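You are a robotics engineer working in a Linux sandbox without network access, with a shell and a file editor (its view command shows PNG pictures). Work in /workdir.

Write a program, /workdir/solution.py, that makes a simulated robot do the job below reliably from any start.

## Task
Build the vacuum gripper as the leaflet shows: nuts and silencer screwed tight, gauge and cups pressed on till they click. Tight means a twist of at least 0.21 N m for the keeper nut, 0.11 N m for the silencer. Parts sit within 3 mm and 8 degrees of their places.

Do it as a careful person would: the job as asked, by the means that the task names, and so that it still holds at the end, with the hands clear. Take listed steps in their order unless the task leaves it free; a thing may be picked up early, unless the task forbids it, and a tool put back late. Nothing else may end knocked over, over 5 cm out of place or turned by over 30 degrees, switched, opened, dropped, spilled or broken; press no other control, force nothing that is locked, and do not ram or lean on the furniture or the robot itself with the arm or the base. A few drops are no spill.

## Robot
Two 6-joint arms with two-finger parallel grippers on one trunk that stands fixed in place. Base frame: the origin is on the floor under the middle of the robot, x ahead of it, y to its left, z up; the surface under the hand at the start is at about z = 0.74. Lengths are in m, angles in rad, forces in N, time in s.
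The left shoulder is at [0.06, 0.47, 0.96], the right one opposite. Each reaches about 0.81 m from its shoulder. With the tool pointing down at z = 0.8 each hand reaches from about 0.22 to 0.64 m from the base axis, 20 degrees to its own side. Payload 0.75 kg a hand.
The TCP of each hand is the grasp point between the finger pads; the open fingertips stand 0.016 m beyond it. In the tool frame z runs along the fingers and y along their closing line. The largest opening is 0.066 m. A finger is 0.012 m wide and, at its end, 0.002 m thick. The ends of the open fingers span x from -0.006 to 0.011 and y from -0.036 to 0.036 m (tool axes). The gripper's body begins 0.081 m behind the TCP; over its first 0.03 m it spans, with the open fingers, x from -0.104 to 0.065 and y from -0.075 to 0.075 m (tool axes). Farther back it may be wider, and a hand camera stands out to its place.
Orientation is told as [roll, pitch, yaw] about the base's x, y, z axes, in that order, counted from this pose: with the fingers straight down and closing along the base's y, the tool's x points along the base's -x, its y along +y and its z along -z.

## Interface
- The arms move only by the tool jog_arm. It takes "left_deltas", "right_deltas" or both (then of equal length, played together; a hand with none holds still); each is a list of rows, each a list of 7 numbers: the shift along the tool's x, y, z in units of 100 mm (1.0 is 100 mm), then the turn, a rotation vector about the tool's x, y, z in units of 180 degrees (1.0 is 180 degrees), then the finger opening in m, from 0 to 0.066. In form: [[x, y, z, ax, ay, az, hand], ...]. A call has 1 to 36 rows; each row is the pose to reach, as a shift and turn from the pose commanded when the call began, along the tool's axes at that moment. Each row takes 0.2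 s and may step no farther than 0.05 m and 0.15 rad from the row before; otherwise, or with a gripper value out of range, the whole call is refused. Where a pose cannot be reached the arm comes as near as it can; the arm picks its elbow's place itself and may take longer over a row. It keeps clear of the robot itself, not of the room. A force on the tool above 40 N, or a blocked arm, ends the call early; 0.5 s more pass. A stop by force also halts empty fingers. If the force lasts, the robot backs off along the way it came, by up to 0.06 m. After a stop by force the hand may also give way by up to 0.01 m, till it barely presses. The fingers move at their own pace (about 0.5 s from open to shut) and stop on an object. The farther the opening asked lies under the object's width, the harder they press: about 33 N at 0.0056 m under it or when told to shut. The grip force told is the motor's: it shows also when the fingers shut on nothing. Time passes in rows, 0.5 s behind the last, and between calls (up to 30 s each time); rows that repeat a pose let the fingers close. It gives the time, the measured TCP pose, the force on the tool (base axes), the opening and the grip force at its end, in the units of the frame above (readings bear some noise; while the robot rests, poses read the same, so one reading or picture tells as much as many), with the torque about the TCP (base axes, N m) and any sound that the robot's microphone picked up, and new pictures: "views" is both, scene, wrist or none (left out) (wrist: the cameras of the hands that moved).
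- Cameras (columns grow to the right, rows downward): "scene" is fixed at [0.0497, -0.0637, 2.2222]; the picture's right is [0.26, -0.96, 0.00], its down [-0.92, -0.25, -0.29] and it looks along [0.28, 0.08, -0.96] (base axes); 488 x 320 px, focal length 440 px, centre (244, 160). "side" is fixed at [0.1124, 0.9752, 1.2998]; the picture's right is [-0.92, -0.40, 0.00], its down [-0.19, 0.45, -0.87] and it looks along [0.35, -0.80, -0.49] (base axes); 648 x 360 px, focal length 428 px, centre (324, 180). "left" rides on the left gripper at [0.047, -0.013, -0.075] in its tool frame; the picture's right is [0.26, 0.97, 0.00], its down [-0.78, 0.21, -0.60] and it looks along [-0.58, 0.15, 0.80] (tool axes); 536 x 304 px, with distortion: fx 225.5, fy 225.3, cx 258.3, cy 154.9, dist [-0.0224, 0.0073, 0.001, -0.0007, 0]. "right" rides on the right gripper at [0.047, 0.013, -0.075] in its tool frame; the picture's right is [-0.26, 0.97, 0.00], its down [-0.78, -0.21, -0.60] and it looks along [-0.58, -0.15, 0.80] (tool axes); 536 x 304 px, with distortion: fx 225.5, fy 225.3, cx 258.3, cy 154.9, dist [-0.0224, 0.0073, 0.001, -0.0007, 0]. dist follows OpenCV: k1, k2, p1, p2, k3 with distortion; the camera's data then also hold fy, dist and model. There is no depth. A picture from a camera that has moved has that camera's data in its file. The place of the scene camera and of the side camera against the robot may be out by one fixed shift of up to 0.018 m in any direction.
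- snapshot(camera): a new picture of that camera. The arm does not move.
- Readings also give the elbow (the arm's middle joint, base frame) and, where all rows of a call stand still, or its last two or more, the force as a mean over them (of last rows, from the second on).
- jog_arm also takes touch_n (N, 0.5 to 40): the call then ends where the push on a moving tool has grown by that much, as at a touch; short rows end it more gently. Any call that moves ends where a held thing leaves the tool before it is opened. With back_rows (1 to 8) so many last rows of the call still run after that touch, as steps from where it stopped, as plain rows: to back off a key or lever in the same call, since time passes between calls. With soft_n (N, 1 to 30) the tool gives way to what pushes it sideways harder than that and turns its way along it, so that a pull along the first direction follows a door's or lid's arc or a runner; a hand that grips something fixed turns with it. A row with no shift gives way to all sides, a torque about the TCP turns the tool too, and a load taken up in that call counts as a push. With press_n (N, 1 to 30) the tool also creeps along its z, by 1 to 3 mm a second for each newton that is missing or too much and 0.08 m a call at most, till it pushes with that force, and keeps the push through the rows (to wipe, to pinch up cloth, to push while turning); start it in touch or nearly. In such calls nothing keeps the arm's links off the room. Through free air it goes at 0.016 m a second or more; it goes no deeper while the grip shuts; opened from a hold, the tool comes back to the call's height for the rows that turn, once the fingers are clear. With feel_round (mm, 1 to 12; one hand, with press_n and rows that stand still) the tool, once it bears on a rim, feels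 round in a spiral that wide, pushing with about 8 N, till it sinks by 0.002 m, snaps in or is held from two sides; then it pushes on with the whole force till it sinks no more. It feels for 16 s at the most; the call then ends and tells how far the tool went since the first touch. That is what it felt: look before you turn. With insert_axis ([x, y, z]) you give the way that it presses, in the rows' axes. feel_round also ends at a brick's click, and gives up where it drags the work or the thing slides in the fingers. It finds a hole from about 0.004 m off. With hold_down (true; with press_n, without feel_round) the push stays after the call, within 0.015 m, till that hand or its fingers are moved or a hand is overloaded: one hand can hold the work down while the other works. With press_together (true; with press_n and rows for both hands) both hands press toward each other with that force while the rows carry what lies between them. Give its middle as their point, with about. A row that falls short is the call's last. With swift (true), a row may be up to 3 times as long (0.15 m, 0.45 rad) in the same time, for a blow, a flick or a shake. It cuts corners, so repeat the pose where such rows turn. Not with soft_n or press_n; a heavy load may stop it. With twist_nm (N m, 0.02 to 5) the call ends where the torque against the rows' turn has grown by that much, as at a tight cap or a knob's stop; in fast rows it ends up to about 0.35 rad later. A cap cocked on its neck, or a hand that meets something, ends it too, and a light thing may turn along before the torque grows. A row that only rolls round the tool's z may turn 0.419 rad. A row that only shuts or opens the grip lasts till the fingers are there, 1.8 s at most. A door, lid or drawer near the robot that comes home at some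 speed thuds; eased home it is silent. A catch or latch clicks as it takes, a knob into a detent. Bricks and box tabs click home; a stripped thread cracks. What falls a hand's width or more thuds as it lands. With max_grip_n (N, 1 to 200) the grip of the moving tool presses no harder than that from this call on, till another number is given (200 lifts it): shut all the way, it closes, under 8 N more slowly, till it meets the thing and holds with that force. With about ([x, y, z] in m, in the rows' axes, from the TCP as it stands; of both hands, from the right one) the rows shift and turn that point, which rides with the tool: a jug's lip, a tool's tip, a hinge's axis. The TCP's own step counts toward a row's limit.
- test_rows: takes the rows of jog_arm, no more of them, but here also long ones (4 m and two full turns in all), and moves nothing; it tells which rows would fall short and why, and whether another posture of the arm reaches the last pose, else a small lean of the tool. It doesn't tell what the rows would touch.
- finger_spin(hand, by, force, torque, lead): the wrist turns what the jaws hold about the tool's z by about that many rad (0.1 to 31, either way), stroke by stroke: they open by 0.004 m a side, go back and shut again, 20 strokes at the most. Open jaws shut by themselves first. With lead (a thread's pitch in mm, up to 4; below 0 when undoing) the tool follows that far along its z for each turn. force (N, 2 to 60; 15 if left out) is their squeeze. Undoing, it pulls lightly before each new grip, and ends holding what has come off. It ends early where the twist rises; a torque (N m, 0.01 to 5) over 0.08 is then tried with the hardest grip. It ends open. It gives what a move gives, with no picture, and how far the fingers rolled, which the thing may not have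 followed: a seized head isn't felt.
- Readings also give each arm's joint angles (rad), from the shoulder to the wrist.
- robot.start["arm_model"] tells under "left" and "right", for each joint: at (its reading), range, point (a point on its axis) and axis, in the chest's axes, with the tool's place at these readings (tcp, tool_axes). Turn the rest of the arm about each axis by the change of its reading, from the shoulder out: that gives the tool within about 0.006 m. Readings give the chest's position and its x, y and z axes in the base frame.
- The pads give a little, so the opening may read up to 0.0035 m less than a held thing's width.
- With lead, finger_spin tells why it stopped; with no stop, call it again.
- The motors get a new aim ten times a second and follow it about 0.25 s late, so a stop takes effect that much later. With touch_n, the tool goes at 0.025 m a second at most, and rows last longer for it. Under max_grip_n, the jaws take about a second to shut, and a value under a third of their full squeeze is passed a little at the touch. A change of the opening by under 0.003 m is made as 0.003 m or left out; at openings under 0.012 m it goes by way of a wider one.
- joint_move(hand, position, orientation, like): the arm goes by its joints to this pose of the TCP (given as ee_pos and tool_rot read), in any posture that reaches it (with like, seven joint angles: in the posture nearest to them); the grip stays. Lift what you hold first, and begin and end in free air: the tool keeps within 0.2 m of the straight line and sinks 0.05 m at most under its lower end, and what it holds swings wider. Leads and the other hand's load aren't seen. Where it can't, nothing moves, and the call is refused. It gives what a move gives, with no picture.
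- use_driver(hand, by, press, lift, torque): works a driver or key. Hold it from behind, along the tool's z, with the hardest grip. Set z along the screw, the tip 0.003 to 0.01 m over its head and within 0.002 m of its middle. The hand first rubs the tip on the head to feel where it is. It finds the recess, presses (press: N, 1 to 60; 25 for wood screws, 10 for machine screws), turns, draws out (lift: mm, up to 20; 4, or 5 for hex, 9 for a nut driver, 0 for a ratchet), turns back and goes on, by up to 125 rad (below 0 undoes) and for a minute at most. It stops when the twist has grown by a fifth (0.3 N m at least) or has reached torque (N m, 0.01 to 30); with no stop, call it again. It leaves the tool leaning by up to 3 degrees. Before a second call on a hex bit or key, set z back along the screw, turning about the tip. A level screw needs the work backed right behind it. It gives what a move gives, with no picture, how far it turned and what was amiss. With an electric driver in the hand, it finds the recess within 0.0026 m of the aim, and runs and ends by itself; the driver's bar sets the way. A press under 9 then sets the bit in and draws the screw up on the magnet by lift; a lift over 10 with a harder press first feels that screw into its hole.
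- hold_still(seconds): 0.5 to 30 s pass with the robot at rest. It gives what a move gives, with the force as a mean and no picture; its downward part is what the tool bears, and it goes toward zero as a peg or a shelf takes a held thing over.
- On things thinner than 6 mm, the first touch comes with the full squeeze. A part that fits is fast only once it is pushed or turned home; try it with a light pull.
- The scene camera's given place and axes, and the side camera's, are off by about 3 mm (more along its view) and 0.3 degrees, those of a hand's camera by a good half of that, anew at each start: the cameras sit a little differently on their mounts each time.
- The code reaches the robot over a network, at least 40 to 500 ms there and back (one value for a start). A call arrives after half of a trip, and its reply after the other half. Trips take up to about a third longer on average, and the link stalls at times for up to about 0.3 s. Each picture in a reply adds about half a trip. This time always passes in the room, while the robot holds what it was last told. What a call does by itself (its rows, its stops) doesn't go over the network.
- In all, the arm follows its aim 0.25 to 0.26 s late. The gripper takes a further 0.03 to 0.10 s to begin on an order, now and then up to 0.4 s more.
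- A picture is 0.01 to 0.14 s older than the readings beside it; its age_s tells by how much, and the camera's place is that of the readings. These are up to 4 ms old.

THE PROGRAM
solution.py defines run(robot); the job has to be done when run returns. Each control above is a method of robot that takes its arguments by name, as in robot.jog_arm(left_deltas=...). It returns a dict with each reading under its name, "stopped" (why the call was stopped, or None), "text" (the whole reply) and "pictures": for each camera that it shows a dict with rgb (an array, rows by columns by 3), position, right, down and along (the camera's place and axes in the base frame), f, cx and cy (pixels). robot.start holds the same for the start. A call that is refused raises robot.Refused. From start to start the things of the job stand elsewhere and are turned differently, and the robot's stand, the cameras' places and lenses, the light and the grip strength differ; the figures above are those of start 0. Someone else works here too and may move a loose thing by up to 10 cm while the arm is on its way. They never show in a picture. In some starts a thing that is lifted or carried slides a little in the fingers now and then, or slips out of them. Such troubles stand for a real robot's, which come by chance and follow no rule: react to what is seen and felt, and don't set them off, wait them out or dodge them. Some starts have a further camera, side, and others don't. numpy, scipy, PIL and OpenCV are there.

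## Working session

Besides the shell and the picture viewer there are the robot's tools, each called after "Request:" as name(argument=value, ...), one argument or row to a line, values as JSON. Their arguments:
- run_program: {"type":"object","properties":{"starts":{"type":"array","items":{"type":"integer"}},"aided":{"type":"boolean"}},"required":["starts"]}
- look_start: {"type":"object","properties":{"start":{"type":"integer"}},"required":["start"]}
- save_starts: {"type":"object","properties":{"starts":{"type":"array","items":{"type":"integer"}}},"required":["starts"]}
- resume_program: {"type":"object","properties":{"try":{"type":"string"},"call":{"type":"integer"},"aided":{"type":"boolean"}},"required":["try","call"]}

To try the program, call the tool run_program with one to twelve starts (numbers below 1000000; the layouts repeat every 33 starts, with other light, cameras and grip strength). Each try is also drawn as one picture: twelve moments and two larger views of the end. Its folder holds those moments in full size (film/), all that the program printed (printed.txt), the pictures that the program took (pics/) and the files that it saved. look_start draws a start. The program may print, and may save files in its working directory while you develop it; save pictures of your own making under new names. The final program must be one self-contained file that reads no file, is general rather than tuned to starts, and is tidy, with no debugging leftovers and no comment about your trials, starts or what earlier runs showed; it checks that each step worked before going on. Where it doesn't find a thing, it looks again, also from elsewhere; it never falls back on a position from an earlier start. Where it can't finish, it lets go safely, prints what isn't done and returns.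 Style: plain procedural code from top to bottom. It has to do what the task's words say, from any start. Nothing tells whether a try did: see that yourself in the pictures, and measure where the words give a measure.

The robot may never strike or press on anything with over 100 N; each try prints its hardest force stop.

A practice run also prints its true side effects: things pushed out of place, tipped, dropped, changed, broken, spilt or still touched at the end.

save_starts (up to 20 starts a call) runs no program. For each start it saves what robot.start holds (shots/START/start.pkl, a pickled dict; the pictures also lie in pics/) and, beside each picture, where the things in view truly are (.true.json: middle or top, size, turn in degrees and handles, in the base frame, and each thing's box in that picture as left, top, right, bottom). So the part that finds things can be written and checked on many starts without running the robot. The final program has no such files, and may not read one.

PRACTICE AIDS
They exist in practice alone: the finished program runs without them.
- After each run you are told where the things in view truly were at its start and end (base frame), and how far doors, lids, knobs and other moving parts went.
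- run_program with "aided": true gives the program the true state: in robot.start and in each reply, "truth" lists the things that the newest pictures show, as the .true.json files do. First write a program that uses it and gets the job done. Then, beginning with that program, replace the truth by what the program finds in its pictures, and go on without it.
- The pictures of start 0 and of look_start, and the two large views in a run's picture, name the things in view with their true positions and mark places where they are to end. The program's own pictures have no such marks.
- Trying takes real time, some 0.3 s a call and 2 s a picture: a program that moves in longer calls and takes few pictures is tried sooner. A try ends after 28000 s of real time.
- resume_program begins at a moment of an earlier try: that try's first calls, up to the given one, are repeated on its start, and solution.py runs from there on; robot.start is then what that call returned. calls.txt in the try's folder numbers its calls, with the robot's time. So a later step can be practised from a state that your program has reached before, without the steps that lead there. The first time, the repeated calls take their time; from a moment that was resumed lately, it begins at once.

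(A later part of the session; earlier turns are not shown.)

```bash
cd /workdir && ls runs/030_start408 runs/030_start408/film | head -40; ls runs/030_start408/pics | wc -l; sed -n 420,900p solution.py
```

```text
runs/030_start408:
calls.txt
film
film.png
pics
printed.txt
solution.py

runs/030_start408/film:
00_0s.png
01_131s.png
02_302s.png
03_654s.png
04_960s.png
05_1319s.png
06_1807s.png
07_2012s.png
08_2210s.png
09_2428s.png
10_2629s.png
11_2835s.png
950
    points = rows[:, :3]
    uv = pixels(view, points)
    normals = unit((pixels(view, points + 1e-4 * rows[:, 3:6]) - uv)[:, ::-1] * [1, -1])
    normals *= np.where(((pixels(view, points + 1e-4 * rows[:, 6:9]) - uv) * normals).sum(1) < 0, -1, 1)[:, None]
    return points, normals, rows[:, 9]


def edge_strength(slope, level, contrast):
    """From 0 to 1: how clearly a colour slope is an edge (contrast 1: brighter outside, -1: darker, 0: either)."""
    size = np.where(contrast == 0, np.sqrt((slope ** 2).mean(-1)), np.maximum(0, contrast * slope.mean(-1)))
    size = (size / (1.0 + 0.018 * level)) ** 2
    return size / (1 + size)


def edge_maps(view):
    """Edge strengths for 12 directions of the normal, first for either contrast and then for brighter outside."""
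    if "maps" not in view:
        smooth = cv2.GaussianBlur(view["rgb"], (0, 0), 0.9)
        dx, dy = cv2.Sobel(smooth, -1, 1, 0, scale=0.125), cv2.Sobel(smooth, -1, 0, 1, scale=0.125)
        floor = (1.5 + 0.027 * smooth.mean(2)) ** 2 + (dx * dx + dy * dy).mean(2)
        xx, xy, yy = (dx * dx).mean(2) / floor, (dx * dy).mean(2) / floor, (dy * dy).mean(2) / floor
        either, signed = [], []
        for k in range(12):
            c, s = math.cos(k * math.pi / 6), math.sin(k * math.pi / 6)
            either.append((c * c * xx + 2 * c * s * xy + s * s * yy) ** 2 * view["free"] if k < 6 else either[k - 6])
            signed.append(either[k] * (c * dx.mean(2) + s * dy.mean(2) > 0))
        view["maps"] = {0: np.array(either + signed, np.float32)}
    return view["maps"]


def blurred_maps(view, blur):
    maps = edge_maps(view)
    if blur not in maps:
        kernel = np.ones((blur + 1 | 1, blur + 1 | 1), np.uint8)
        maps[blur] = np.array([cv2.GaussianBlur(cv2.dilate(m, kernel), (0, 0), blur / 2) for m in maps[0]])
    return maps[blur]


def pixel_jacobian(view, points, centre, spread):
    """How each point moves in the picture with each column of spread, a shift and a turn about centre."""
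    motion = spread[None, :3] + np.cross(spread[3:].T[None], (points - centre)[:, None]).transpose(0, 2, 1)
    scale = np.array([view["K"][0, 0], view["K"][1, 1]])[None, :, None] / points[:, 2, None, None]
    return scale * (motion[:, :2] - (points[:, :2] / points[:, 2:])[:, :, None] * motion[:, 2:])


def rough_fits(view, model, T, spread, others, count):
    """Up to count likely offsets of the model from T, in units of spread's columns, by drawing ever closer lots."""
    points, normals, contrast = visible_edges(view, model, T, others)
    if len(points) < 8:
        return []
    rng = np.random.default_rng(1)
    pick = rng.permutation(len(points))[:160]
    points, normals, contrast = points[pick], normals[pick], contrast[pick]
    way = np.rint(np.arctan2(normals[:, 1], normals[:, 0]) * 6 / math.pi + 6 * (contrast < 0)).astype(int) % 12
    layer = way + 12 * (contrast != 0)
    J = pixel_jacobian(view, points, T[:3, 3], spread)
    across = np.einsum("ni,nik->nk", normals, J)
    stiffness = across.T @ across / len(points)
    h, w = view["free"].shape
    lots = rng.normal(size=(2500, spread.shape[1])) * 1.3
    for blur in (4, 2, 0):
        twists = lots @ spread.T
        turned = np.einsum("mij,nj->mni", Rotation.from_rotvec(twists[:, 3:]).as_matrix(), points - T[:3, 3])
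        uv = np.rint(pixels(view, turned + T[:3, 3] + twists[:, None, :3]))
        seen = blurred_maps(view, blur)[layer, uv[..., 1].clip(0, h - 1).astype(int), uv[..., 0].clip(0, w - 1).astype(int)]
        order = np.argsort(0.004 * (lots ** 2).sum(1) - seen.mean(1))
        best = []
        for lot in lots[order[:400]]:
            if len(best) < (12 if blur else count) and all((lot - b) @ stiffness @ (lot - b) > 3 + blur for b in best):
                best.append(lot)
        root = np.linalg.cholesky(np.linalg.inv(stiffness * len(lot) / (0.8 * blur + 0.1) ** 2 + 2 * np.eye(len(lot))))
        lots = np.repeat(best, 150, 0) + rng.normal(size=(150 * len(best), len(lot))) @ root.T
    return best


def nearest_edges(view, uv, normals, contrast, reach):
    """For each point the distance along its normal to the likeliest edge, and that edge's strength."""
    steps = np.arange(-reach - 2, reach + 2.01, 0.5)
    line = uv[:, None] + steps[None, :, None] * normals[:, None]
    along = (normals[:, ::-1] * [1, -1])[:, None]
    profile = sum(sample(view["rgb"], line + k * along) for k in (-1.0, 0.0, 1.0)) / 3
    slope = (2 * (profile[:, 3:-1] - profile[:, 1:-3]) + profile[:, 4:] - profile[:, :-4]) / 4
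    steps = steps[2:-2]
    size = np.where(contrast[:, None] == 0, np.sqrt((slope ** 2).mean(2)), contrast[:, None] * slope.mean(2))
    strength = edge_strength(slope, profile[:, 2:-2].mean(2), contrast[:, None])
    peak = np.zeros(size.shape, bool)
    peak[:, 1:-1] = (size[:, 1:-1] >= size[:, :-2]) & (size[:, 1:-1] > size[:, 2:])
    k = np.argmax(peak * strength * np.exp(-0.5 * (steps / (0.7 * reach)) ** 2), 1).clip(1, len(steps) - 2)
    i = np.arange(len(uv))
    a, b, c = size[i, k - 1], size[i, k], size[i, k + 1]
    return steps[k] + 0.25 * ((a - c) / np.minimum(a - 2 * b + c, -1e-6)).clip(-1, 1), strength[i, k] * peak[i, k]


def fine_fit(view, model, T, spread, others, lot):
    """The model's pose that best joins the picture's edges with the expectation T, with measures of the fit."""
    for reach, slack in ((4, 2.0), (3, 1.2), (2, 0.7), (2, 0.5), (2, 0.5)):
        B = nudged(T, spread @ lot, T[:3, 3])
        points, normals, contrast = visible_edges(view, model, B, others)
        if len(points) < 8:
            return None
        offset, strength = nearest_edges(view, pixels(view, points), normals, contrast, reach)
        full = np.einsum("ni,nik->nk", normals, pixel_jacobian(view, points, B[:3, 3], np.eye(6)))
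        J, step = full @ spread, np.zeros(len(lot))
        for _ in range(3):
            miss = offset - J @ step
            weight = strength ** 2 / (1 + (miss / (1.5 * slack)) ** 2) ** 2 / (2 * slack) ** 2
            H = (J.T * weight) @ J + np.eye(len(lot))
            step = np.linalg.solve(H, J.T @ (weight * offset) - lot)
        lot = lot + step
    met = strength * np.exp(-0.5 * (miss / 0.7) ** 2)
    return {"T": nudged(T, spread @ lot, T[:3, 3]), "match": met.mean(), "count": met.sum(), "surprise": lot @ lot,
            "information": (full.T * weight) @ full}


def fit(view, model, T, spread, others=(), tries=3):
    """The best fit of the model near its expected pose T in the camera's frame, or None."""
    lots = [np.zeros(spread.shape[1])] + (rough_fits(view, model, T, spread, others, tries) if tries else [])
    fits = [f for f in (fine_fit(view, model, T, spread, others, lot) for lot in lots) if f]
    return max(fits, key=lambda f: f["count"] * f["match"] ** 0.5 - 0.3 * f["surprise"], default=None)


# ---------------------------------------------------- telling things by colour

def shades(view):
    """For each material, how likely each pixel shows it; grey takes in white, and any is all but the table."""
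    if "shades" not in view:
        colours = view["rgb"][view["free"] > 0][::5]
        blue = colours[(colours[:, 2] > 1.3 * colours[:, 0] + 3) & (colours[:, 2] > colours[:, 1]) & (colours[:, 1] > colours[:, 0])]
        tables = world.setdefault("table colours", {})
        if len(blue) > 0.15 * len(colours) or view["name"] not in tables:
            tables[view["name"]] = np.median(blue if len(blue) else colours, 0)
        logs = np.log((cv2.GaussianBlur(view["rgb"], (0, 0), 0.5).clip(0) + 8) / (tables[view["name"]] + 8))
        features = logs[..., [0, 2, 1]] - logs[..., 1:2] * np.float32([1, 1, 0])
        maps = np.array([sum(np.exp(-0.5 * (((features - tint[:3]) / tint[3:]) ** 2).sum(2)) / tint[3:].prod()
                             for tint in np.float32(tints)) for tints in MATERIALS.values()])
        maps /= maps.sum(0) + 1
        maps[SHADE["grey"]] += maps[SHADE["white"]]
        view["shades"] = np.concatenate([maps, 1 - maps[:1]]) * view["free"]
    return view["shades"]


def cover(view, points, materials=SHADE):
    """Takes these materials out of account where the picture shows a known body with these corners."""
    points = apply(inverse(view["T"]), points)
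    if points[:, 2].max() > 0.02:
        mask, hull = np.zeros(view["free"].shape, np.uint8), cv2.convexHull(np.rint(pixels(view, points)).astype(np.int32))
        cv2.fillConvexPoly(mask, hull, 1)
        cv2.polylines(mask, [hull], True, 1, 3)
        for material in materials:
            shades(view)[SHADE[material]][mask > 0] = 0


def shade_at(view, material, uv):
    h, w = view["free"].shape
    return shades(view)[material, np.rint(uv[..., 1]).clip(0, h - 1).astype(int), np.rint(uv[..., 0]).clip(0, w - 1).astype(int)]


def colour_fit(view, kind, T, reach=0.0):
    """The best place within reach of T for a thing by the colours on it and around it, as (score, pose)."""
    B, paint = inverse(view["T"]) @ T, kind["paint"]
    points = apply(B, paint[:, :3])
    weight = np.maximum(0, -(paint[:, 3:6] @ B[:3, :3].T * unit(points)).sum(1))
    points, materials, weight = points[weight > 0], paint[weight > 0, 6].astype(int), weight[weight > 0]
    hull = cv2.convexHull(pixels(view, apply(B, kind["corners"])).astype(np.float32))[:, 0]
    sides = np.roll(hull, -1, 0) - hull
    around = hull + sides / 2 + 1.7 * unit(sides[:, ::-1] * [1, -1])
    around = np.vstack([around - sides / 3, around, around + sides / 3])
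    lengths = np.tile(np.linalg.norm(sides, axis=1), 3)
    steps = np.linspace(-reach, reach, 9 if reach else 1)
    shifts = np.array([(x, y, 0) for x in steps for y in steps])
    centre = points.mean(0) if len(points) else B[:3, 3]
    moves = (pixels(view, centre + shifts @ view["T"][:3, :3]) - pixels(view, centre))[:, None]
    inside = shade_at(view, materials, pixels(view, points) + moves) @ weight / (weight.sum() + 1e-9)
    outside = shade_at(view, int(paint[-1, 6]), around + moves) @ lengths / (lengths.sum() + 1e-9)
    score = inside - 0.6 * outside
    best = np.argmax(score - 2 * np.linalg.norm(shifts, axis=1))
    return score[best], shifted(T, shifts[best])


def floor_under(points):
    """The height of the table or the plate under each point."""
    if "plate" not in world:
        return np.full(points.shape[:-1], TABLE)
    local = abs(apply(inverse(world["plate"]), points))
    return np.where((local[..., 0] < 0.062) & (local[..., 1] < 0.145), world["plate"][2, 3], TABLE)


def inset(points):
    """How far each point lies inside the table's outline."""
    corners = world["table"]
    inward = unit((np.roll(corners, -1, 0) - corners)[:, ::-1] * [-1, 1])
    return (points[..., :2] @ inward.T - (corners * inward).sum(1)).min(-1)


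def level_grid(centre, radius):
    steps = np.arange(-radius, radius, 0.003)
    x, y = np.meshgrid(centre[0] + steps, centre[1] + steps)
    return np.stack([x, y, np.full(x.shape, TABLE)], -1)


def from_above(view, material, points):
    return shade_at(view, material, pixels(view, apply(inverse(view["T"]), points)))


def seek(view, kind, centre, radius, count):
    """Likely poses of a thing around centre, best first, as (score, pose): at up to count places, the best few for each."""
    grid = level_grid(centre, radius)
    grid[..., 2] = floor_under(grid)
    size, height = np.linalg.norm(kind["corners"][:, :2], axis=1).max(), kind["corners"][:, 2].max()
    materials = set(kind["paint"][:, 6].astype(int))
    seen = np.max([from_above(view, material, grid + 0.7 * height * UP) for material in materials], 0) * (inset(grid) > 0.008)
    if kind["round"]:
        strips = cv2.morphologyEx(cv2.dilate(seen, np.ones((3, 3))), cv2.MORPH_OPEN, np.ones((41, 1)), borderValue=0)
        seen = np.maximum(seen - 1.5 * strips, 0)
    blur = (0.6 if kind["round"] else 0.4) * size / 0.003
    blob = cv2.GaussianBlur(seen, (0, 0), blur) - 0.7 * cv2.GaussianBlur(seen, (0, 0), 2.5 * blur)
    peaks = (blob == cv2.dilate(blob, np.ones((5, 5)))) & (blob > 0.04)
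    poses = []
    for point in grid[peaks][np.argsort(-blob[peaks])[:count]]:
        fits = sorted((colour_fit(view, kind, shifted(rest, point), 0.006 + 0.2 * size) for rest in kind["rests"]), key=lambda f: -f[0])
        standing = [f for f in fits[3:] if abs(f[1][2, 2]) > 0.99 and kind["round"]]
        poses += [colour_fit(view, kind, T, 0.002 + 0.03 * size) for _, T in fits[:3] + standing]
    return sorted(poses, key=lambda f: -f[0] - 0.2 * upright(f[1]))


# ------------------------------------------------------------------- moving

def note_reply(reply):
    for arm in world["arms"]:
        arm["q"] = np.array(reply[arm["name"] + "_joint angles"])[JOINTS]
        arm["opening"] = reply[arm["name"] + "_opening"]
    world["heard"] += str(reply.get("heard", ""))
    return reply


def take_picture(camera):
    reply = world["robot"].snapshot(camera=camera)
    world["heard"] += str(reply.get("heard", ""))
    return make_view(camera, reply["pictures"][camera])


def send(arm, commands, **options):
    """Commands the joints through these angles, one row each or more where a step is too long."""
    poses, last = [], arm["command"]
    for command in commands:
        shift, angle = apart(forward(arm, last), forward(arm, command))
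        n = int(max(shift / 0.046, angle / 0.148)) + 1
        poses += [last + (command - last) * (k + 1) / n for k in range(n)]
        last = command
    for first in range(0, len(poses), 36):
        origin = inverse(forward(arm, arm["command"]))
        steps = [origin @ forward(arm, q) for q in poses[first:first + 36]]
        rows = [[*map(float, 10 * D[:3, 3]), *map(float, turn_vector(D[:3, :3]) / math.pi), arm["grip"]] for D in steps]
        reply = note_reply(world["robot"].jog_arm(**{arm["name"] + "_deltas": rows}, **options))
        arm["command"] = poses[first:first + 36][-1]
        if reply["stopped"]:
            arm["way"] = np.zeros(6)
            anchor(arm)
        if arm["held"] and (arm["opening"] < arm["hold"] - 0.004 or "left the tool" in (reply["stopped"] or "")):
            raise Trouble("the %s slipped" % arm["held"]["kind"]["name"])
        if reply["stopped"]:
            break
    return reply


def anchor(arm):
    """Sets the command held for the arm by its readings; the hand must be free."""
    arm["command"] = arm["q"] - lag(arm["q"], arm["way"])


def send_freely(arm, commands):
    """Sends commands on which the hand is to meet nothing, and goes on where it was stopped by an open finger coming off a part."""
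    way, reply = arm["way"], send(arm, commands)
    if "left the tool" in (reply["stopped"] or ""):
        arm["way"] = way
        reply = send(arm, commands[np.linalg.norm(np.array(commands) - arm["command"], axis=1).argmin():])
    anchor(arm)
    if reply["stopped"]:
        raise Trouble("the %s arm met something" % arm["name"])
    return reply


def follow(arm, path, free=True, wait=0, push=0.0, **options):
    """After wait rows, takes the true joint angles along the path, leading each joint by its friction and bearing down by push (N)."""
    commands, mark = [arm["command"]] * wait, arm["q"]
    for q in np.array(path) - arm["offsets"]:
        moving = abs(q - mark) > 0.0012
        arm["way"] = np.where(moving, np.sign(q - mark), arm["way"])
        mark = np.where(moving, q, mark)
        commands.append(mark - lag(q, arm["way"]) - push * jacobian(arm, q)[2] / STIFFNESS)
    return send_freely(arm, commands) if free else send(arm, commands, **options)


def paced(arm, corners, speed):
    """Rows along a line of joint angles at speed (m/s), easing in and out."""
    fine = np.vstack([np.linspace(a, b, 12)[1:] for a, b in zip(corners, corners[1:])])
    fine = np.vstack([corners[0], fine])
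    poses = [forward(arm, q) for q in fine]
    steps = [max(d / (0.2 * speed), a / min(0.12, 0.8 * speed)) for d, a in map(apart, poses, poses[1:])]
    along = np.concatenate([[0], np.cumsum(steps) + 1e-9 * np.arange(1, len(fine))])
    n = math.ceil(along[-1] + 1)
    pace = np.minimum(np.minimum(np.arange(n) + 1, n - np.arange(n) - 0.4) / 2, 1)
    marks = np.cumsum(pace) / pace.sum() * along[-1]
    return np.column_stack([np.interp(marks, along, column) for column in fine.T])


def move(arm, corners, speed=0.18):
    return follow(arm, paced(arm, [arm["q"] + arm["offsets"], *corners], speed))


def slide(arm, shift, tip, speed=0.03, rest=0, free=True):
    """Shifts the point tip of the tool with no commanded turn, allowing for the play that friction gives each joint."""
    q, command, way = arm["q"] + arm["offsets"], arm["command"], arm["way"]
    origin, aim, play = apply(forward(arm, q), tip), forward(arm, command), 0.9 * friction(q)
    n = int(np.linalg.norm(shift) / (0.2 * speed)) + 1
    sent, commands = np.zeros(3), []
    for k in range(n):
        goal, best = origin + np.asarray(shift) * (k + 1) / n, None
        for _ in range(25):
            trial = solve(arm, shifted(aim, sent))
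            if trial is None:
                break
            change = trial - command + sag(trial) - sag(command)
            taken = np.clip(way + change / play, -1, 1)
            moved = q + change - (taken - way) * play
            miss = goal - apply(forward(arm, moved), tip)
            if best is None or np.linalg.norm(miss) < best[0]:
                best = np.linalg.norm(miss), sent, trial, taken, moved
            if best[0] < 0.00005:
                break
            sent = sent + 0.7 * miss
        if best:
            _, sent, command, way, q = best
        commands.append(command)
    arm["way"] = way
    return (send_freely if free else send)(arm, commands + commands[-1:] * rest)


def bear(arm, poses, force):
    """Commands the tool through these poses with a downward push of force (N) on top."""
    commands, last = [], arm["q"] + arm["offsets"]
    for T in poses:
        q = solve(arm, T)
        if q is not None:
            arm["way"], last = np.where(abs(q - last) > 1e-9, np.clip((q - last) / 0.001, -1, 1), arm["way"]), q
            commands.append(q - arm["offsets"] - lag(q, arm["way"]) - force * jacobian(arm, q, apply(T, GRIP))[2] / STIFFNESS)
    return send(arm, commands or [arm["command"]])


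def set_grip(arm, opening, rows=1):
    arm["grip"] = float(np.clip(opening, 0, OPEN))
    return send(arm, [arm["command"]] * rows)


# ------------------------------- the hands' cameras, and the arms' true places

ARM_DOUBT = np.array([0.02, 0.01, 0.015, 0.055, 0.022, 0.02] + [0.0017] * 3 + [0.0035] * 3)
DOUBT = np.concatenate([[0.012, 0.012, 0.001, 0.005], ARM_DOUBT, ARM_DOUBT])


def spread_about(centre, pivot, shift, angle):
    """Six ways in which a body at centre may be off: by shifts, and by turns about pivot."""
    spread = np.diag([shift] * 3 + [angle] * 3).astype(float)
    spread[:3, 3:] = np.cross(np.eye(3) * angle, centre - pivot).T
    return spread


def spread_in(R, shifts, turns):
    """Ways in which a body may be off along and about the axes R."""
    spread = np.zeros((6, 6))
    spread[:3, :3], spread[3:, 3:] = R * shifts, R * turns
    return spread[:, np.concatenate([shifts, turns]) > 0]


def square_root(covariance):
    values, vectors = np.linalg.eigh(covariance)
    return vectors * np.sqrt(np.maximum(values, 1e-14))


def look(arm):
    """A picture of the hand's camera with the fingers masked, and the camera's true pose."""
    view = take_picture(arm["name"])
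    for side in (-1, 1):
        for points in (BLADE, KNUCKLE):
            mask_hull(view, apply(inverse(arm["mount"]), (points + [0, arm["opening"] / 2, 0]) * [1, side, 1]), 3)
    view.update(T=hand_pose(arm) @ arm["mount"], q=arm["q"].copy(), arm=arm)
    return view


def expectation(arm, q, body):
    """A body's pose in the hand's camera, and how it moves with the arm's twelve errors."""
    tool, axes, points = chain(arm, q + arm["offsets"])
    camera = tool @ arm["mount"]
    back, centre = camera[:3, :3].T, body[:3, 3]
    shifts = np.vstack([np.cross(axes, centre - points), tool[:3, :3].T, np.cross(tool[:3, :3].T, centre - camera[:3, 3])])
    turns = np.vstack([axes, np.zeros((3, 3)), tool[:3, :3].T])
    J = np.zeros((6, len(DOUBT)))
    J[:, arm["slot"]] = -np.vstack([back @ shifts.T, back @ turns.T])
    return inverse(camera) @ body, J, back


def plate_expectation(arm, q):
    T, J, back = expectation(arm, q, world["plate"])
    J[:3, :3], J[3:, 3] = back, back[:, 2]
    return T, J, spread_about(T[:3, 3], np.zeros(3), 0.0004, 0.0016)


def calibrate():
    """Solves for the plate's place, the joints' offsets and the cameras' mounts from all sightings of the plate."""
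    for _ in range(3):
        H, g = np.diag(DOUBT ** -2.0), -world["errors"] / DOUBT ** 2
        for arm, q, found in world["sightings"]:
            T, J, noise = plate_expectation(arm, q)
            miss = np.concatenate([found["T"][:3, 3] - T[:3, 3], turn_vector(found["T"][:3, :3] @ T[:3, :3].T)])
            W = found["information"] @ np.linalg.inv(np.eye(6) + noise @ noise.T @ found["information"])
            if found.setdefault("rounds", 0) > 1:
                W = W / (1 + miss @ W @ miss / 20)
            found["rounds"] += 1
            H, g = H + J.T @ W @ J, g + J.T @ W @ miss
        world["errors"] = errors = world["errors"] + np.linalg.solve(H, g)
        world["plate"] = shifted(world["plate guess"] @ pose(np.zeros(3), about_z(errors[3])), errors[:3])
        for arm in world["arms"]:
            own = errors[arm["slot"]]
            arm["offsets"], arm["mount"] = own[:6], nudged(arm["given mount"], own[6:], arm["given mount"][:3, 3])
    world["doubt"] = np.linalg.inv(H)


def fit_plate(view, others=(), tries=2):
    """Fits the plate with what is built on it to a hand's picture; None where it is not seen."""
    T, J, noise = plate_expectation(view["arm"], view["q"])
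    spread = square_root(2 * J @ world["doubt"] @ J.T + 2 * noise @ noise.T)
    found = fit(view, world["built"], T, spread, others, tries)
    seen = found and found["match"] > 0.5 and found["count"] > 20 and found["surprise"] < 25
    if not seen and view["arm"].get("learnt"):
        more = spread_in(view["T"][:3, :3].T, [0.004, 0.004, 0.002], [0.01, 0.01, 0.025])
        found = fit(view, world["built"], T, square_root(spread @ spread.T + more @ more.T), others, 4)
        seen = found and found["match"] > 0.55 and found["count"] > 40
    return found if seen else None


def sight_plate(view, others=(), tries=2):
    """Fits the plate to a hand's picture, learns from it, and sets the camera's pose by it."""
    found = fit_plate(view, others, tries)
    if found:
        world["sightings"].append((view["arm"], view["q"], found))
        calibrate()
        view["T"] = world["plate"] @ inverse(found["T"])
    return found


# ------------------------------------------------------ keeping the hand clear

GRIP = np.array([0.0025, 0.0, 0.007])
TRAVEL = 0.92
PARK = np.array([-1.2, -0.45, 2.0, 0.0, 1.59, 0.0])
LEANS = np.radians(np.arange(0, 46, 5))


def box_skin(x0, x1, y0, y1, z0, z1):
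    """Points about 11 mm apart on a box's sides and front, given in mm."""
    axes = [np.linspace(a, b, int(abs(b - a) / 11) + 2) for a, b in ((x0, x1), (y0, y1), (z0, z1))]
    x, y, z = (grid.ravel() for grid in np.meshgrid(*axes))
    return np.column_stack([x, y, z])[(x == x0) | (x == x1) | (y == y0) | (y == y1) | (z == z1)] / 1000


def finger_skin():
    rings = []
    for z in range(16, -76, -9):
        low, high = np.interp(-z, [-16, 40, 75], [-3, -18, -25]), np.interp(-z, [-16, 40, 60], [8, 24, 34])
        rings.append(box_skin(low, high, 0, np.interp(-z, [-16, 40, 60], [3, 20, 32]), z, z + 1e-3))
    skin = np.vstack(rings)
    return np.unique(skin.round(4), axis=0)


FINGER = finger_skin()
BODY = np.vstack([box_skin(-30, 30, -75, 75, -111, -81), box_skin(-104, -30, -26, 26, -125, -81),
                  box_skin(30, 59, -28, 28, -81, -69), box_skin(30, 65, -28, 28, -105, -81), box_skin(-35, 35, -40, 40, -170, -111)])


def hand_skin(opening):
    finger = FINGER + [0, opening / 2, 0]
```

View /workdir/runs/030_start408/film.png

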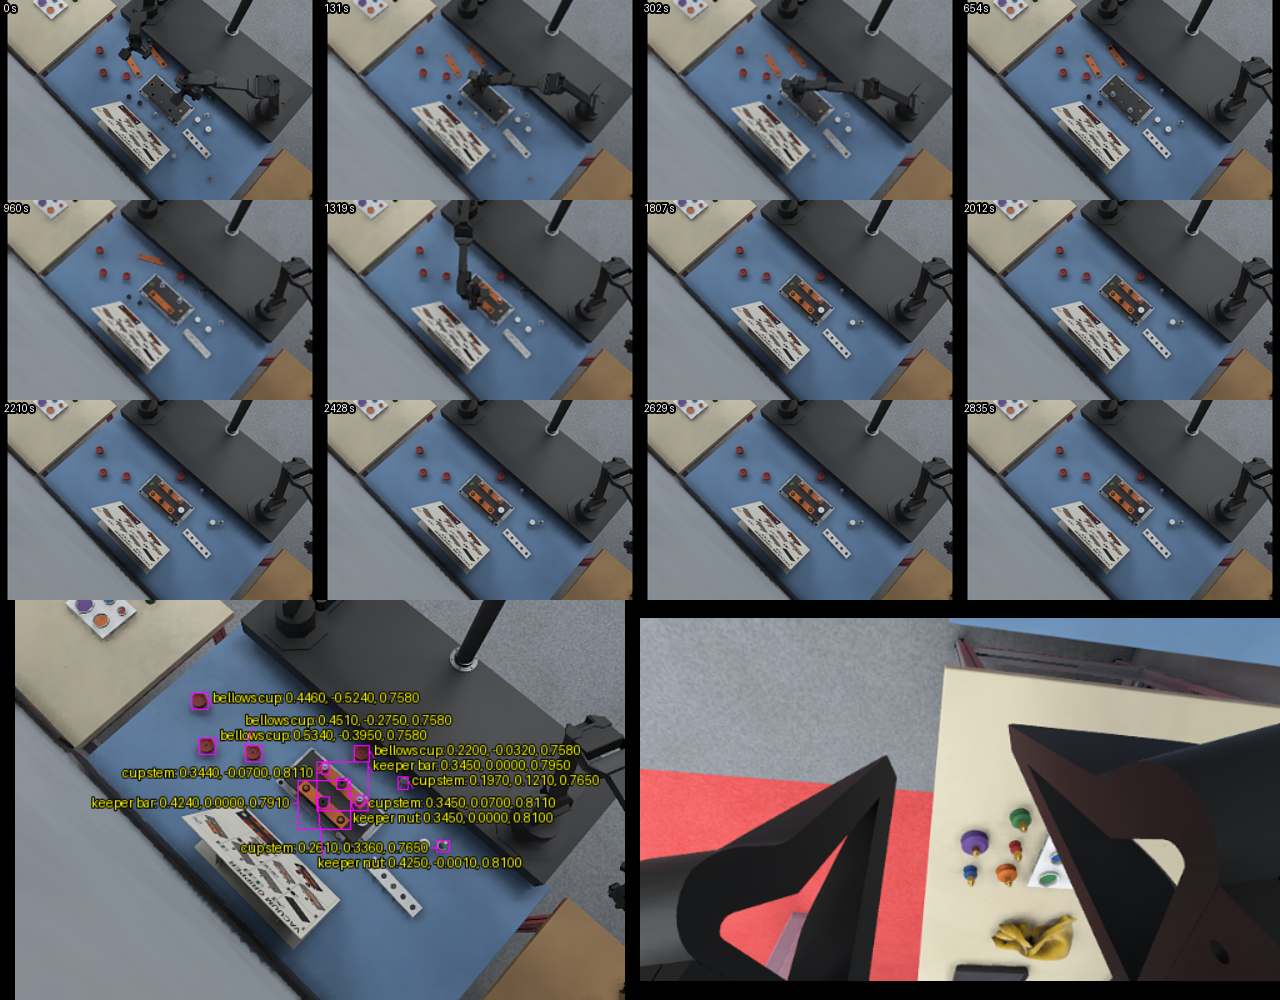

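```bash
cd /workdir && sed -n 900,1290p solution.py
```

```text
    finger = FINGER + [0, opening / 2, 0]
    return np.vstack([finger, finger * [1, -1, 1], BODY])


def block(T, half_x, half_y, radius, top):
    """An upright box with rounded corners: its middle, the way it is turned, its half sizes and its top."""
    return [T[0, 3], T[1, 3], *unit(T[:2, 0]), half_x, half_y, radius, top]


def part_blocks(part):
    T, kind, doubt = part["T"], part["kind"], 0.0 if part["built"] else 0.001 if part["seen"] else 0.003
    if upright(T):
        return [block(T, 0, half, radius + doubt, T[2, 3] + top) for half, radius, top in kind["steps"]]
    middle, (half, radius, _) = apply(T, UP * kind["height"] / 2), kind["steps"][0]
    return [block(pose(middle), 0, 0, math.hypot(half + radius, kind["height"] / 2) + doubt, middle[2] + radius)]


def fixed_blocks():
    """The table, the plate with its fittings, and the furniture."""
    plate, top = world["plate"], world["plate"][2, 3]
    rows = [block(plate, 2, 2, 0, TABLE - 0.002), block(plate, 0.062, 0.145, 0, top), block(plate, 0.081, 0.167, 0, TABLE + 0.032),
            block(plate @ at_mm(0, -118), 0, 0, 0.0125, top + 0.0055), block(plate @ at_mm(0, 118), 0, 0, 0.008, top + 0.013)]
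    return rows + [block(plate @ at_mm(x, y), 0, 0, 0.005, top + 0.021) for x, y in STUDS] + world["furniture"]


def blocks(skip=None):
    """All that the hand has to keep clear of, but for the part skip."""
    parts = [part for part in world["parts"] if part is not skip and part["T"] is not None]
    return np.array(fixed_blocks() + [row for part in parts for row in part_blocks(part)])


def gaps(points, rows):
    """Each point's distance from each block."""
    x, y, c, s, half_x, half_y, radius, top = rows.T
    dx, dy = points[:, :1] - x, points[:, 1:2] - y
    u, v = abs(c * dx + s * dy) - half_x, abs(c * dy - s * dx) - half_y
    side = np.hypot(np.maximum(u, 0), np.maximum(v, 0)) + np.minimum(np.maximum(u, v), 0) - radius
    over = points[:, 2:] - top
    return np.hypot(np.maximum(side, 0), np.maximum(over, 0)) + np.minimum(np.maximum(side, over), 0)


def clearance(T, skin, rows):
    """The least distance of the points skin, carried by T, from the blocks; fingertips may come close to what is under them."""
    points = apply(T, skin)
    rows = rows[gaps(T[None, :3, 3], rows)[0] < 0.24]
    low = points[:, 2] < rows[:, 7].max(initial=0) + 0.05
    if not low.any():
        return 0.05
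    leave = 0.008 * np.outer(skin[low, 2] > -0.012, rows[:, 7] < T[2, 3] - 0.008)
    return min(0.05, (gaps(points[low], rows) + leave).min())


def strain(arm, T):
    """How awkward the posture is that gives the tool's pose T; infinite where it is out of bounds."""
    q = solve(arm, T)
    if q is None or not (q[1] - arm["offsets"][1] < 1.228 and 0.48 < q[2] < 2.8
                         and abs(q[3]) < 1.4 and 0.2 < q[4] < 2.1 and abs(q[5]) < 2.7):
        return math.inf
    edge = max(0.0, 0.62 - q[2], q[1] - 1.13, 0.32 - q[4])
    return 2 * max(0.0, 1.0 - q[2]) + 12 * edge + 0.4 * q[3] ** 2 + 0.05 * q[5] ** 2 + max(0.0, 0.6 - q[4])


def bearing(arm, point):
    return math.atan2(point[1] - arm["shoulder"][1], point[0] - arm["shoulder"][0])


def tip_drop(lean):
    """How far the fingertips reach below the point of grip, with a little to spare."""
    return 0.009 * math.cos(lean) + 0.0075 * abs(math.sin(lean)) + 0.001


def grip_at(point, lean):
    R = hand_axes(math.pi / 2, lean)
    return inverse(pose(point - R @ GRIP, R))


def grips_of(kind):
    """The ways in which the hand can hold an upright part, as (cost, the part's pose in the tool's frame)."""
    return [(lean ** 2 - 25 * along, grip_at([0, along, max(kind["hold"], tip_drop(lean))], lean))
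            for along in ((0.0,) if kind["round"] else (0.0, -0.02, -0.038)) for lean in LEANS]


def fetch_grips(kind):
    """Grips that will do only to fetch a part from a tight place: by its very top, or with the hand leaning back."""
    tops = [(cost + lean ** 2, grip_at([0, 0, min(kind["height"], 0.04) + over], lean)) for cost, over in ((1.0, 0.001), (3.0, 0.004))
            for lean in np.radians([*range(0, 35, 5), *np.arange(35, 56, 2.5)])]
    backs = [(1.0 + lean ** 2, grip_at([0, 0, max(kind["hold"], tip_drop(lean))], -lean)) for lean in LEANS[2:8]]
    return tops + backs if kind["round"] else []


def side_grips(kind):
    """The ways in which the hand can hold a part that lies, or that it is to lay down or turn over: across it, or by its ends."""
    if not kind["round"]:
        return grips_of(kind)
    grips, hold = [], min(kind["hold"], kind["height"] - 0.005)
    for lean in np.radians([35, 40, 45, 50, 55, 70, 90, 110, 125, 130, 135, 140, 145, 160, 180]):
        over = max(0.0, tip_drop(lean - math.pi / 2) - kind["width"] / 2)
        along = min(hold, kind["height"] - tip_drop(math.pi - lean)) if lean > 2 else hold
        along = kind["height"] / 2 if kind["even"] and abs(math.cos(lean)) < 0.5 else along
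        grips += [(0.0, grip_at([0, -side * over, along], side * lean)) for side in (1, -1)]
    endwise = inverse(pose(kind["height"] / 2 * UP, np.eye(3)[:, [2, 0, 1]]))
    return grips + [(1.0, grip_at([0, 0, max(0.0, tip_drop(lean) - kind["width"] / 2)], lean) @ endwise)
                    for lean in np.radians(np.arange(-50, 51, 10))]


def by_its_ends(grip):
    return abs(grip[1, 2]) > 0.7


def span(kind, grip):
    """How wide a part is between the fingers."""
    return kind["height"] if by_its_ends(grip) else kind["width"]


def alike(arm, kind, T):
    """The frames that give the same part as T does, with their x level."""
    if not kind["round"]:
        return [T, T @ pose(np.zeros(3), about_z(math.pi))]
    if abs(T[2, 2]) > 0.95:
        stand = np.eye(3) if T[2, 2] > 0 else DOWN
        return [pose(T[:3, 3], about_z(bearing(arm, T[:3, 3]) + a) @ stand) for a in np.radians(np.arange(-270, 90, 10))]
    x = unit(np.cross(UP, T[:3, 2]))
    frames = [pose(T[:3, 3], np.column_stack([s * x, np.cross(T[:3, 2], s * x), T[:3, 2]])) for s in (1, -1)]
    return frames + [frame @ pose(kind["height"] * UP, DOWN) for frame in frames if kind["even"]]


def stance_cost(arm, T, skin, rows, rise):
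    """The cost of bringing the hand down by rise to T."""
    cost = max(strain(arm, T), strain(arm, shifted(T, rise * UP)))
    gap = clearance(T, skin, rows) + world["leeway"] if cost < math.inf else 0
    return cost + (0.008 / gap) ** 2 if gap > 0.002 else math.inf


def stances(arm, kind, T, grips, margin, rows, wanted=None, rise=0.05):
    """For each grip that can hold a part at T, by its number, the least cost and the part's frame that goes with it."""
    frames, best = alike(arm, kind, T), {}
    if np.linalg.norm(T[:2, 3] - arm["shoulder"][:2]) > 0.8:
        return best
    for number in range(len(grips)) if wanted is None else wanted:
        grip = grips[number][1]
        skin, tools = hand_skin(min(OPEN, span(kind, grip) + margin)), [frame @ inverse(grip) for frame in frames]
        for least, k in sorted((strain(arm, tool), k) for k, tool in enumerate(tools) if tool[2, 2] < -0.5):
            if least + 0.1 < best.get(number, (math.inf,))[0]:
                cost = stance_cost(arm, tools[k], skin, rows, rise)
                if cost < best.get(number, (math.inf,))[0]:
                    best[number] = cost, frames[k]
    return best


def best_carry(arm, grips, gets, puts):
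    """The cheapest way to take a part by one of gets and set it down by one of puts."""
    carries = [{"cost": grips[n][0] + gets[n][0] + puts[n][0], "arm": arm, "grip": grips[n][1], "from": gets[n][1], "to": puts[n][1]}
               for n in gets if n in puts]
    return min(carries, key=lambda carry: carry["cost"], default={"cost": math.inf})


def cheapest(plans):
    return min((plan for plan in plans if plan["cost"] < math.inf), key=lambda plan: plan["cost"], default=None)


def free_spots(part, arms, count):
    """Places on the table, well apart, where the part can stand free and these arms reach it."""
    x, y = np.meshgrid(np.arange(0.22, 0.68, 0.02), np.arange(-0.5, 0.51, 0.02))
    points = np.column_stack([x.ravel(), y.ravel(), np.full(x.size, TABLE + 0.003)])
    half, radius, _ = part["kind"]["steps"].max(0)
    rows, spots = blocks(part)[1:], []
    far = np.max([np.linalg.norm(points[:, :2] - arm["shoulder"][:2], axis=1) for arm in arms], 0)
    for yaw in np.radians([0, 25, -25, 50, -50, 90] if half else [0]):
        way = half * about_z(yaw)[:, 1]
        room = np.min([np.minimum(gaps(points + s * way, rows).min(1), inset(points + s * way) + 0.005)
                       for s in np.linspace(-1, 1, 7 if half else 1)], 0) - radius
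        cost = 0.04 / np.maximum(room, 1e-4) + 25 * np.maximum(0, far - 0.57) + 2 * abs(far - 0.45)
        spots += [(cost[k], pose(points[k] - 0.003 * UP, about_z(yaw))) for k in np.flatnonzero((room > 0.012) & (far < 0.75))]
    chosen = []
    for _, T in sorted(spots, key=lambda spot: spot[0]):
        if len(chosen) < count and all(np.linalg.norm(T[:3, 3] - S[:3, 3]) > 0.045 or abs(T[1, 0] - S[1, 0]) > 0.1 for S in chosen):
            chosen.append(T)
    return chosen


def arc_of(arm, kind, seat, grip, rows):
    """The widest turn that the hand can give a part on its seat with this grip, and the part's frame where it begins."""
    skin, frames = hand_skin(kind["width"] + 0.016), alike(arm, kind, seat)[::-1]
    best, run = (0.0, None), 0
    for k, frame in enumerate(frames):
        tool = frame @ inverse(grip)
        q = solve(arm, tool)
        free = strain(arm, tool) < math.inf and q[2] > 0.66 and q[4] > 0.45 and solve(arm, shifted(tool, 0.05 * UP)) is not None
        run = run + 1 if free and clearance(tool, skin, rows) > 0.005 else 0
        if run > 2 and (run - 1) * math.radians(10) > best[0]:
            best = (run - 1) * math.radians(10), frames[k + 1 - run]
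    return min(best[0], 3.8), best[1]


def seat_stances(arm, kind, seat, grips, rows):
    """As stances, for a part that is brought to its seat; one with a thread needs room to turn."""
    if kind["joint"] != "thread":
        return stances(arm, kind, seat, grips, 0.008, rows, rise=kind["entry"] + 0.025)
    arcs = [arc_of(arm, kind, seat, grip, rows) for _, grip in grips]
    return {number: (1.0 / arc, frame) for number, (arc, frame) in enumerate(arcs) if arc}


def least_cost(grips, options):
    return min((cost + grips[n][0] for n, (cost, _) in options.items()), default=math.inf)


def plan_part(loose, seat):
    """Of these upright parts, the one that is best brought to seat, and its first carry: to the seat, or to a place on the way."""
    kind, arms = loose[0]["kind"], world["arms"]
    grips, plans = grips_of(kind) + fetch_grips(kind), []
    puts = [seat_stances(arm, kind, seat, grips_of(kind), blocks(loose[0] if len(loose) == 1 else None)) for arm in arms]
    gets = [[stances(arm, kind, part["T"], grips, 0.02, blocks(part)) for arm in arms] for part in loose]
    for part, own in zip(loose, gets):
        plans += [dict(best_carry(arm, grips, get, put), part=part, final=True) for arm, get, put in zip(arms, own, puts)]
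    if min(plan["cost"] for plan in plans) > 3.0:
        pairs = [(least_cost(grips, get) + least_cost(grips, put), k, i, j)
                 for k, own in enumerate(gets) for i, get in enumerate(own) for j, put in enumerate(puts)]
        for cost, k, i, j in sorted(pairs)[:2]:
            part, rows = loose[k], blocks(loose[k])
            for spot in free_spots(part, [arms[i], arms[j]], 8 if kind["round"] else 24) if cost < math.inf else ():
                second = best_carry(arms[j], grips, stances(arms[j], kind, spot, grips, 0.02, rows, puts[j]), puts[j])
                if second["cost"] < math.inf:
                    first = best_carry(arms[i], grips, gets[k][i], stances(arms[i], kind, spot, grips, 0.012, rows, gets[k][i]))
                    plans.append(dict(first, cost=first["cost"] + second["cost"] + 1.0, part=part, final=False))
    return cheapest(plans)


def reach_cost(kind, T, rows):
    """The cost of the easiest way to take an upright part."""
    grips = grips_of(kind) + fetch_grips(kind)
    return min(least_cost(grips, stances(arm, kind, T, grips, 0.02, rows)) for arm in world["arms"])


def plan_aside(part, later):
    """A carry that takes an upright part to a free place, where it is within easy reach also past the blocks later."""
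    kind, rows = part["kind"], blocks(part)
    grips, plans = grips_of(kind) + fetch_grips(kind), []
    for arm in world["arms"]:
        gets = stances(arm, kind, part["T"], grips, 0.02, rows)
        for spot in free_spots(part, [arm], 6) if gets else ():
            carry = best_carry(arm, grips, gets, stances(arm, kind, spot, grips, 0.012, rows, gets))
            if np.linalg.norm((spot - part["T"])[:2, 3]) > 0.05 and carry["cost"] < math.inf:
                plans.append(dict(carry, cost=carry["cost"] + reach_cost(kind, spot, np.vstack([rows, later])), part=part, final=False))
    return cheapest(plans)


def plan_nearer(part):
    """A short carry toward a shoulder, for an upright part at the edge of reach."""
    kind, rows = part["kind"], blocks(part)
    grips, plans = grips_of(kind) + fetch_grips(kind), []
    for arm in world["arms"]:
        gets = stances(arm, kind, part["T"], grips, 0.02, rows)
        steps = [d * about_z(bearing(arm, part["T"][:3, 3]) + a)[:, 0] for d in (0.03, 0.06, 0.1) for a in (-0.6, 0, 0.6)]
        for spot in [shifted(part["T"], -step) for step in steps] if gets else ():
            if gaps(apply(spot, kind["corners"]), rows[1:]).min() > 0.01 and inset(spot[:3, 3]) > 0.03:
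                carry = best_carry(arm, grips, gets, stances(arm, kind, spot, grips, 0.012, rows, gets))
                plans.append(dict(carry, cost=carry["cost"] + 2 * reach_cost(kind, spot, rows), part=part, final=False))
    return cheapest(plans)


def towed(T, shift):
    """The poses of a bar that is drawn by shift at the hole in its +y end, while the rest of it trails."""
    hook, along, poses = apply(T, HOLE), T[:3, 1], []
    for _ in range(12):
        hook, along = hook + shift / 12, unit(0.114 * along + shift / 12)
        poses.append(pose(hook - HOLE[1] * along, about_z(math.atan2(-along[0], along[1]))))
    return poses


def plan_towing(part):
    """A way to draw a bar that the hand cannot grip to where it can, with the shut fingers hooked in one of its holes."""
    kind, rows, skin, tows = part["kind"], blocks(part), hand_skin(0.0), []
    spine = np.linspace([0, -0.075, 0.005], [0, 0.075, 0.005], 7)
    grips = [(lean ** 2, grip_at([0, -0.004 * math.sin(lean), tip_drop(lean) + 0.002], lean)) for lean in (*LEANS[:8], *-LEANS[2:6])]
    shifts = [d * about_z(a)[:, 0] for d in (0.05, 0.09, 0.14) for a in np.radians(np.arange(0, 360, 22.5))]
    least = min(0.03, gaps(apply(part["T"], spine), rows[1:]).min() - 0.002)
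    for T in alike(None, kind, part["T"]):
        for arm in world["arms"]:
            hooks = stances(arm, {"round": True, "width": 0.0}, pose(apply(T, HOLE)), grips, 0.0, rows)
            tools = [(grips[n][0] + cost, frame @ inverse(grips[n][1])) for n, (cost, frame) in hooks.items()]
            for shift in shifts if hooks else ():
                way = towed(T, shift)
                if gaps(np.vstack([apply(B, spine) for B in way]), rows[1:]).min() <= least or inset(apply(way[-1], spine)).min() <= 0:
                    continue
                costs = [cost + max(stance_cost(arm, shifted(tool, s * shift), skin, rows, 0.03) for s in (0.33, 0.67, 1))
                         for cost, tool in tools]
                if min(costs) < math.inf:
                    tows.append({"cost": min(costs) + 2 * reach_cost(kind, way[-1], rows) + 10 * np.linalg.norm(shift), "arm": arm,
                                 "part": part, "grip": inverse(tools[np.argmin(costs)][1]) @ T, "from": T, "to": way[-1], "tow": shift})
    return cheapest(tows)


def plan_clearing(part):
    """A carry that takes away one of the loose things that stand close round a part."""
    others = [other for other in world["parts"]
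              if other is not part and not other["built"] and other["T"] is not None and upright(other["T"])]
    near = sorted((gaps(middle_of(part)[None], np.array(part_blocks(other))).min(), k) for k, other in enumerate(others))
    return next(filter(None, (plan_aside(others[k], part_blocks(part)) for gap, k in near if gap < 0.1)), None)


def plan_ahead():
    """A carry that fetches a part from behind the plate, where what is to be built would bar the way to it."""
    later, fixed = [], fixed_blocks()
    for name, places in STEPS:
        kind = KINDS[name]
        for x, y in places:
            later += part_blocks({"kind": kind, "T": world["plate"] @ at_mm(x, y, kind["seat"]), "built": True})
        for part in loose_parts(kind):
            if part["T"] is None or not upright(part["T"]) or np.linalg.norm(part.get("judged", UP) - part["T"][:3, 3]) < 0.008:
                continue
            if 0 < gaps(part["T"][None, :3, 3], np.array(fixed[1:2]))[0, 0] < 0.16:
                cost = reach_cost(kind, part["T"], np.array(fixed + later))
                carry = plan_aside(part, later) if cost > 3.5 and cost > reach_cost(kind, part["T"], np.array(fixed)) + 1 else None
                if carry:
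                    return carry
            part["judged"] = part["T"][:3, 3].copy()
    return None


def plan_righting(part):
    """A carry that stands a fallen part up, or else lays it down so that the next carry can, or at least brings it to a free place."""
    kind, rows = part["kind"], blocks(part)
    grips, plans = side_grips(kind), []
    lying = [rest for rest in kind["rests"] if abs(rest[2, 2]) < 0.15][:18]
    middle = middle_of(part)
    same = [nudged(part["T"], np.array([*-middle[:2], -floor_under(middle), 0, 0, a]), middle) for a in np.arange(0, 6.2, 0.785)]
    for arm in world["arms"]:
        gets = stances(arm, kind, part["T"], grips, 0.016, rows)
        for spot in free_spots(part, [arm], 4) if gets else ():
            puts = stances(arm, kind, spot, grips, 0.012, rows)
            plans.append(best_carry(arm, grips, gets, puts))
            for T in [shifted(rest, spot[:3, 3]) for rest in lying + same] if plans[-1]["cost"] > 5 else ():
                between = stances(arm, kind, T, grips, 0.016, rows)
                first, second = best_carry(arm, grips, gets, between), best_carry(arm, grips, between, puts)
                far = np.linalg.norm((T - part["T"])[:2, 3]) > 0.06
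                plans.append(dict(first, cost=first["cost"] + min(second["cost"], 20.0 if far else math.inf) + 2.0))
    return cheapest([dict(plan, part=part, final=False) for plan in plans])


def raised(arm, T, height, back=0.0):
    """Joint angles for T lifted to height, drawn toward the shoulder by back, or by more where reach asks for it."""
    inward = unit((arm["shoulder"] - T[:3, 3]) * [1, 1, 0])
    for draw in np.arange(back, back + 0.1, 0.005):
        q = solve(arm, shifted(T, draw * inward + UP * max(0.0, height - T[2, 3])))
        if q is not None and q[2] > 0.46:
            return q
    return solve(arm, T)


def travel(arm, goal):
    """Up from where the hand is, across clear of everything, and down to the joint angles goal."""
    if goal is None:
        raise Trouble("a place is out of reach")
    here, there, rows = hand_pose(arm), forward(arm, goal), blocks(arm["held"])
    skin = hand_skin(max(arm["grip"], arm["opening"]))[::2]
    if arm["held"]:
        kind = arm["held"]["kind"]
        skin = np.vstack([skin, apply(arm["in hand"], np.vstack([kind["corners"][::2], kind["paint"][::4, :3]]))])
    wanted = min([0.025] + [clearance(forward(arm, raised(arm, T, TRAVEL)), skin, rows) - 0.002 for T in (here, there)])
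    routes = []
    for above, back in ((-0.05, 0), (0, 0), (0, 0.05), (0.04, 0.05), (0.04, 0.12), (0.09, 0.2)):
        height, level = TRAVEL + above, TRAVEL + min(above, 0)
        corners = [raised(arm, here, level), raised(arm, here, height, back), raised(arm, there, height, back), raised(arm, there, level)]
        way = np.vstack([np.linspace(a, b, int(abs(a - b).max() / 0.05) + 2) for a, b in zip(corners, corners[1:])])
        routes.append((min(clearance(forward(arm, q), skin, rows) for q in way) - 0.008 * (height < TRAVEL), level, corners))
        if routes[-1][0] > wanted:
            break
    _, level, corners = max(routes, key=lambda route: route[0])
    rising = [raised(arm, here, z) for z in np.arange(here[2, 3] + 0.025, level, 0.025)]
    sinking = [raised(arm, there, z) for z in np.arange(there[2, 3] + 0.025, level, 0.025)]
    return move(arm, rising + corners + sinking[::-1] + [goal])


def parked(arm):
    return abs(arm["q"] + arm["offsets"] - PARK).max() < 0.2


def make_way(arm=None):
    """Parks all arms but this one."""
    for other in world["arms"]:
        if other is not arm and not parked(other):
            travel(other, PARK)


# ------------------------------------------------------------ finding the parts

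def find_table(view):
    """Notes the outline of the table's top, which may go on in the shade of the robot's stand."""
    grid = level_grid([0.5, 0.0], 0.9)
    blue = cv2.morphologyEx(np.uint8(from_above(view, SHADE["table"], grid) > 0.6), cv2.MORPH_OPEN, np.ones((5, 5)))
    _, labels, stats, _ = cv2.connectedComponentsWithStats(cv2.dilate(blue, np.ones((7, 7))))
```

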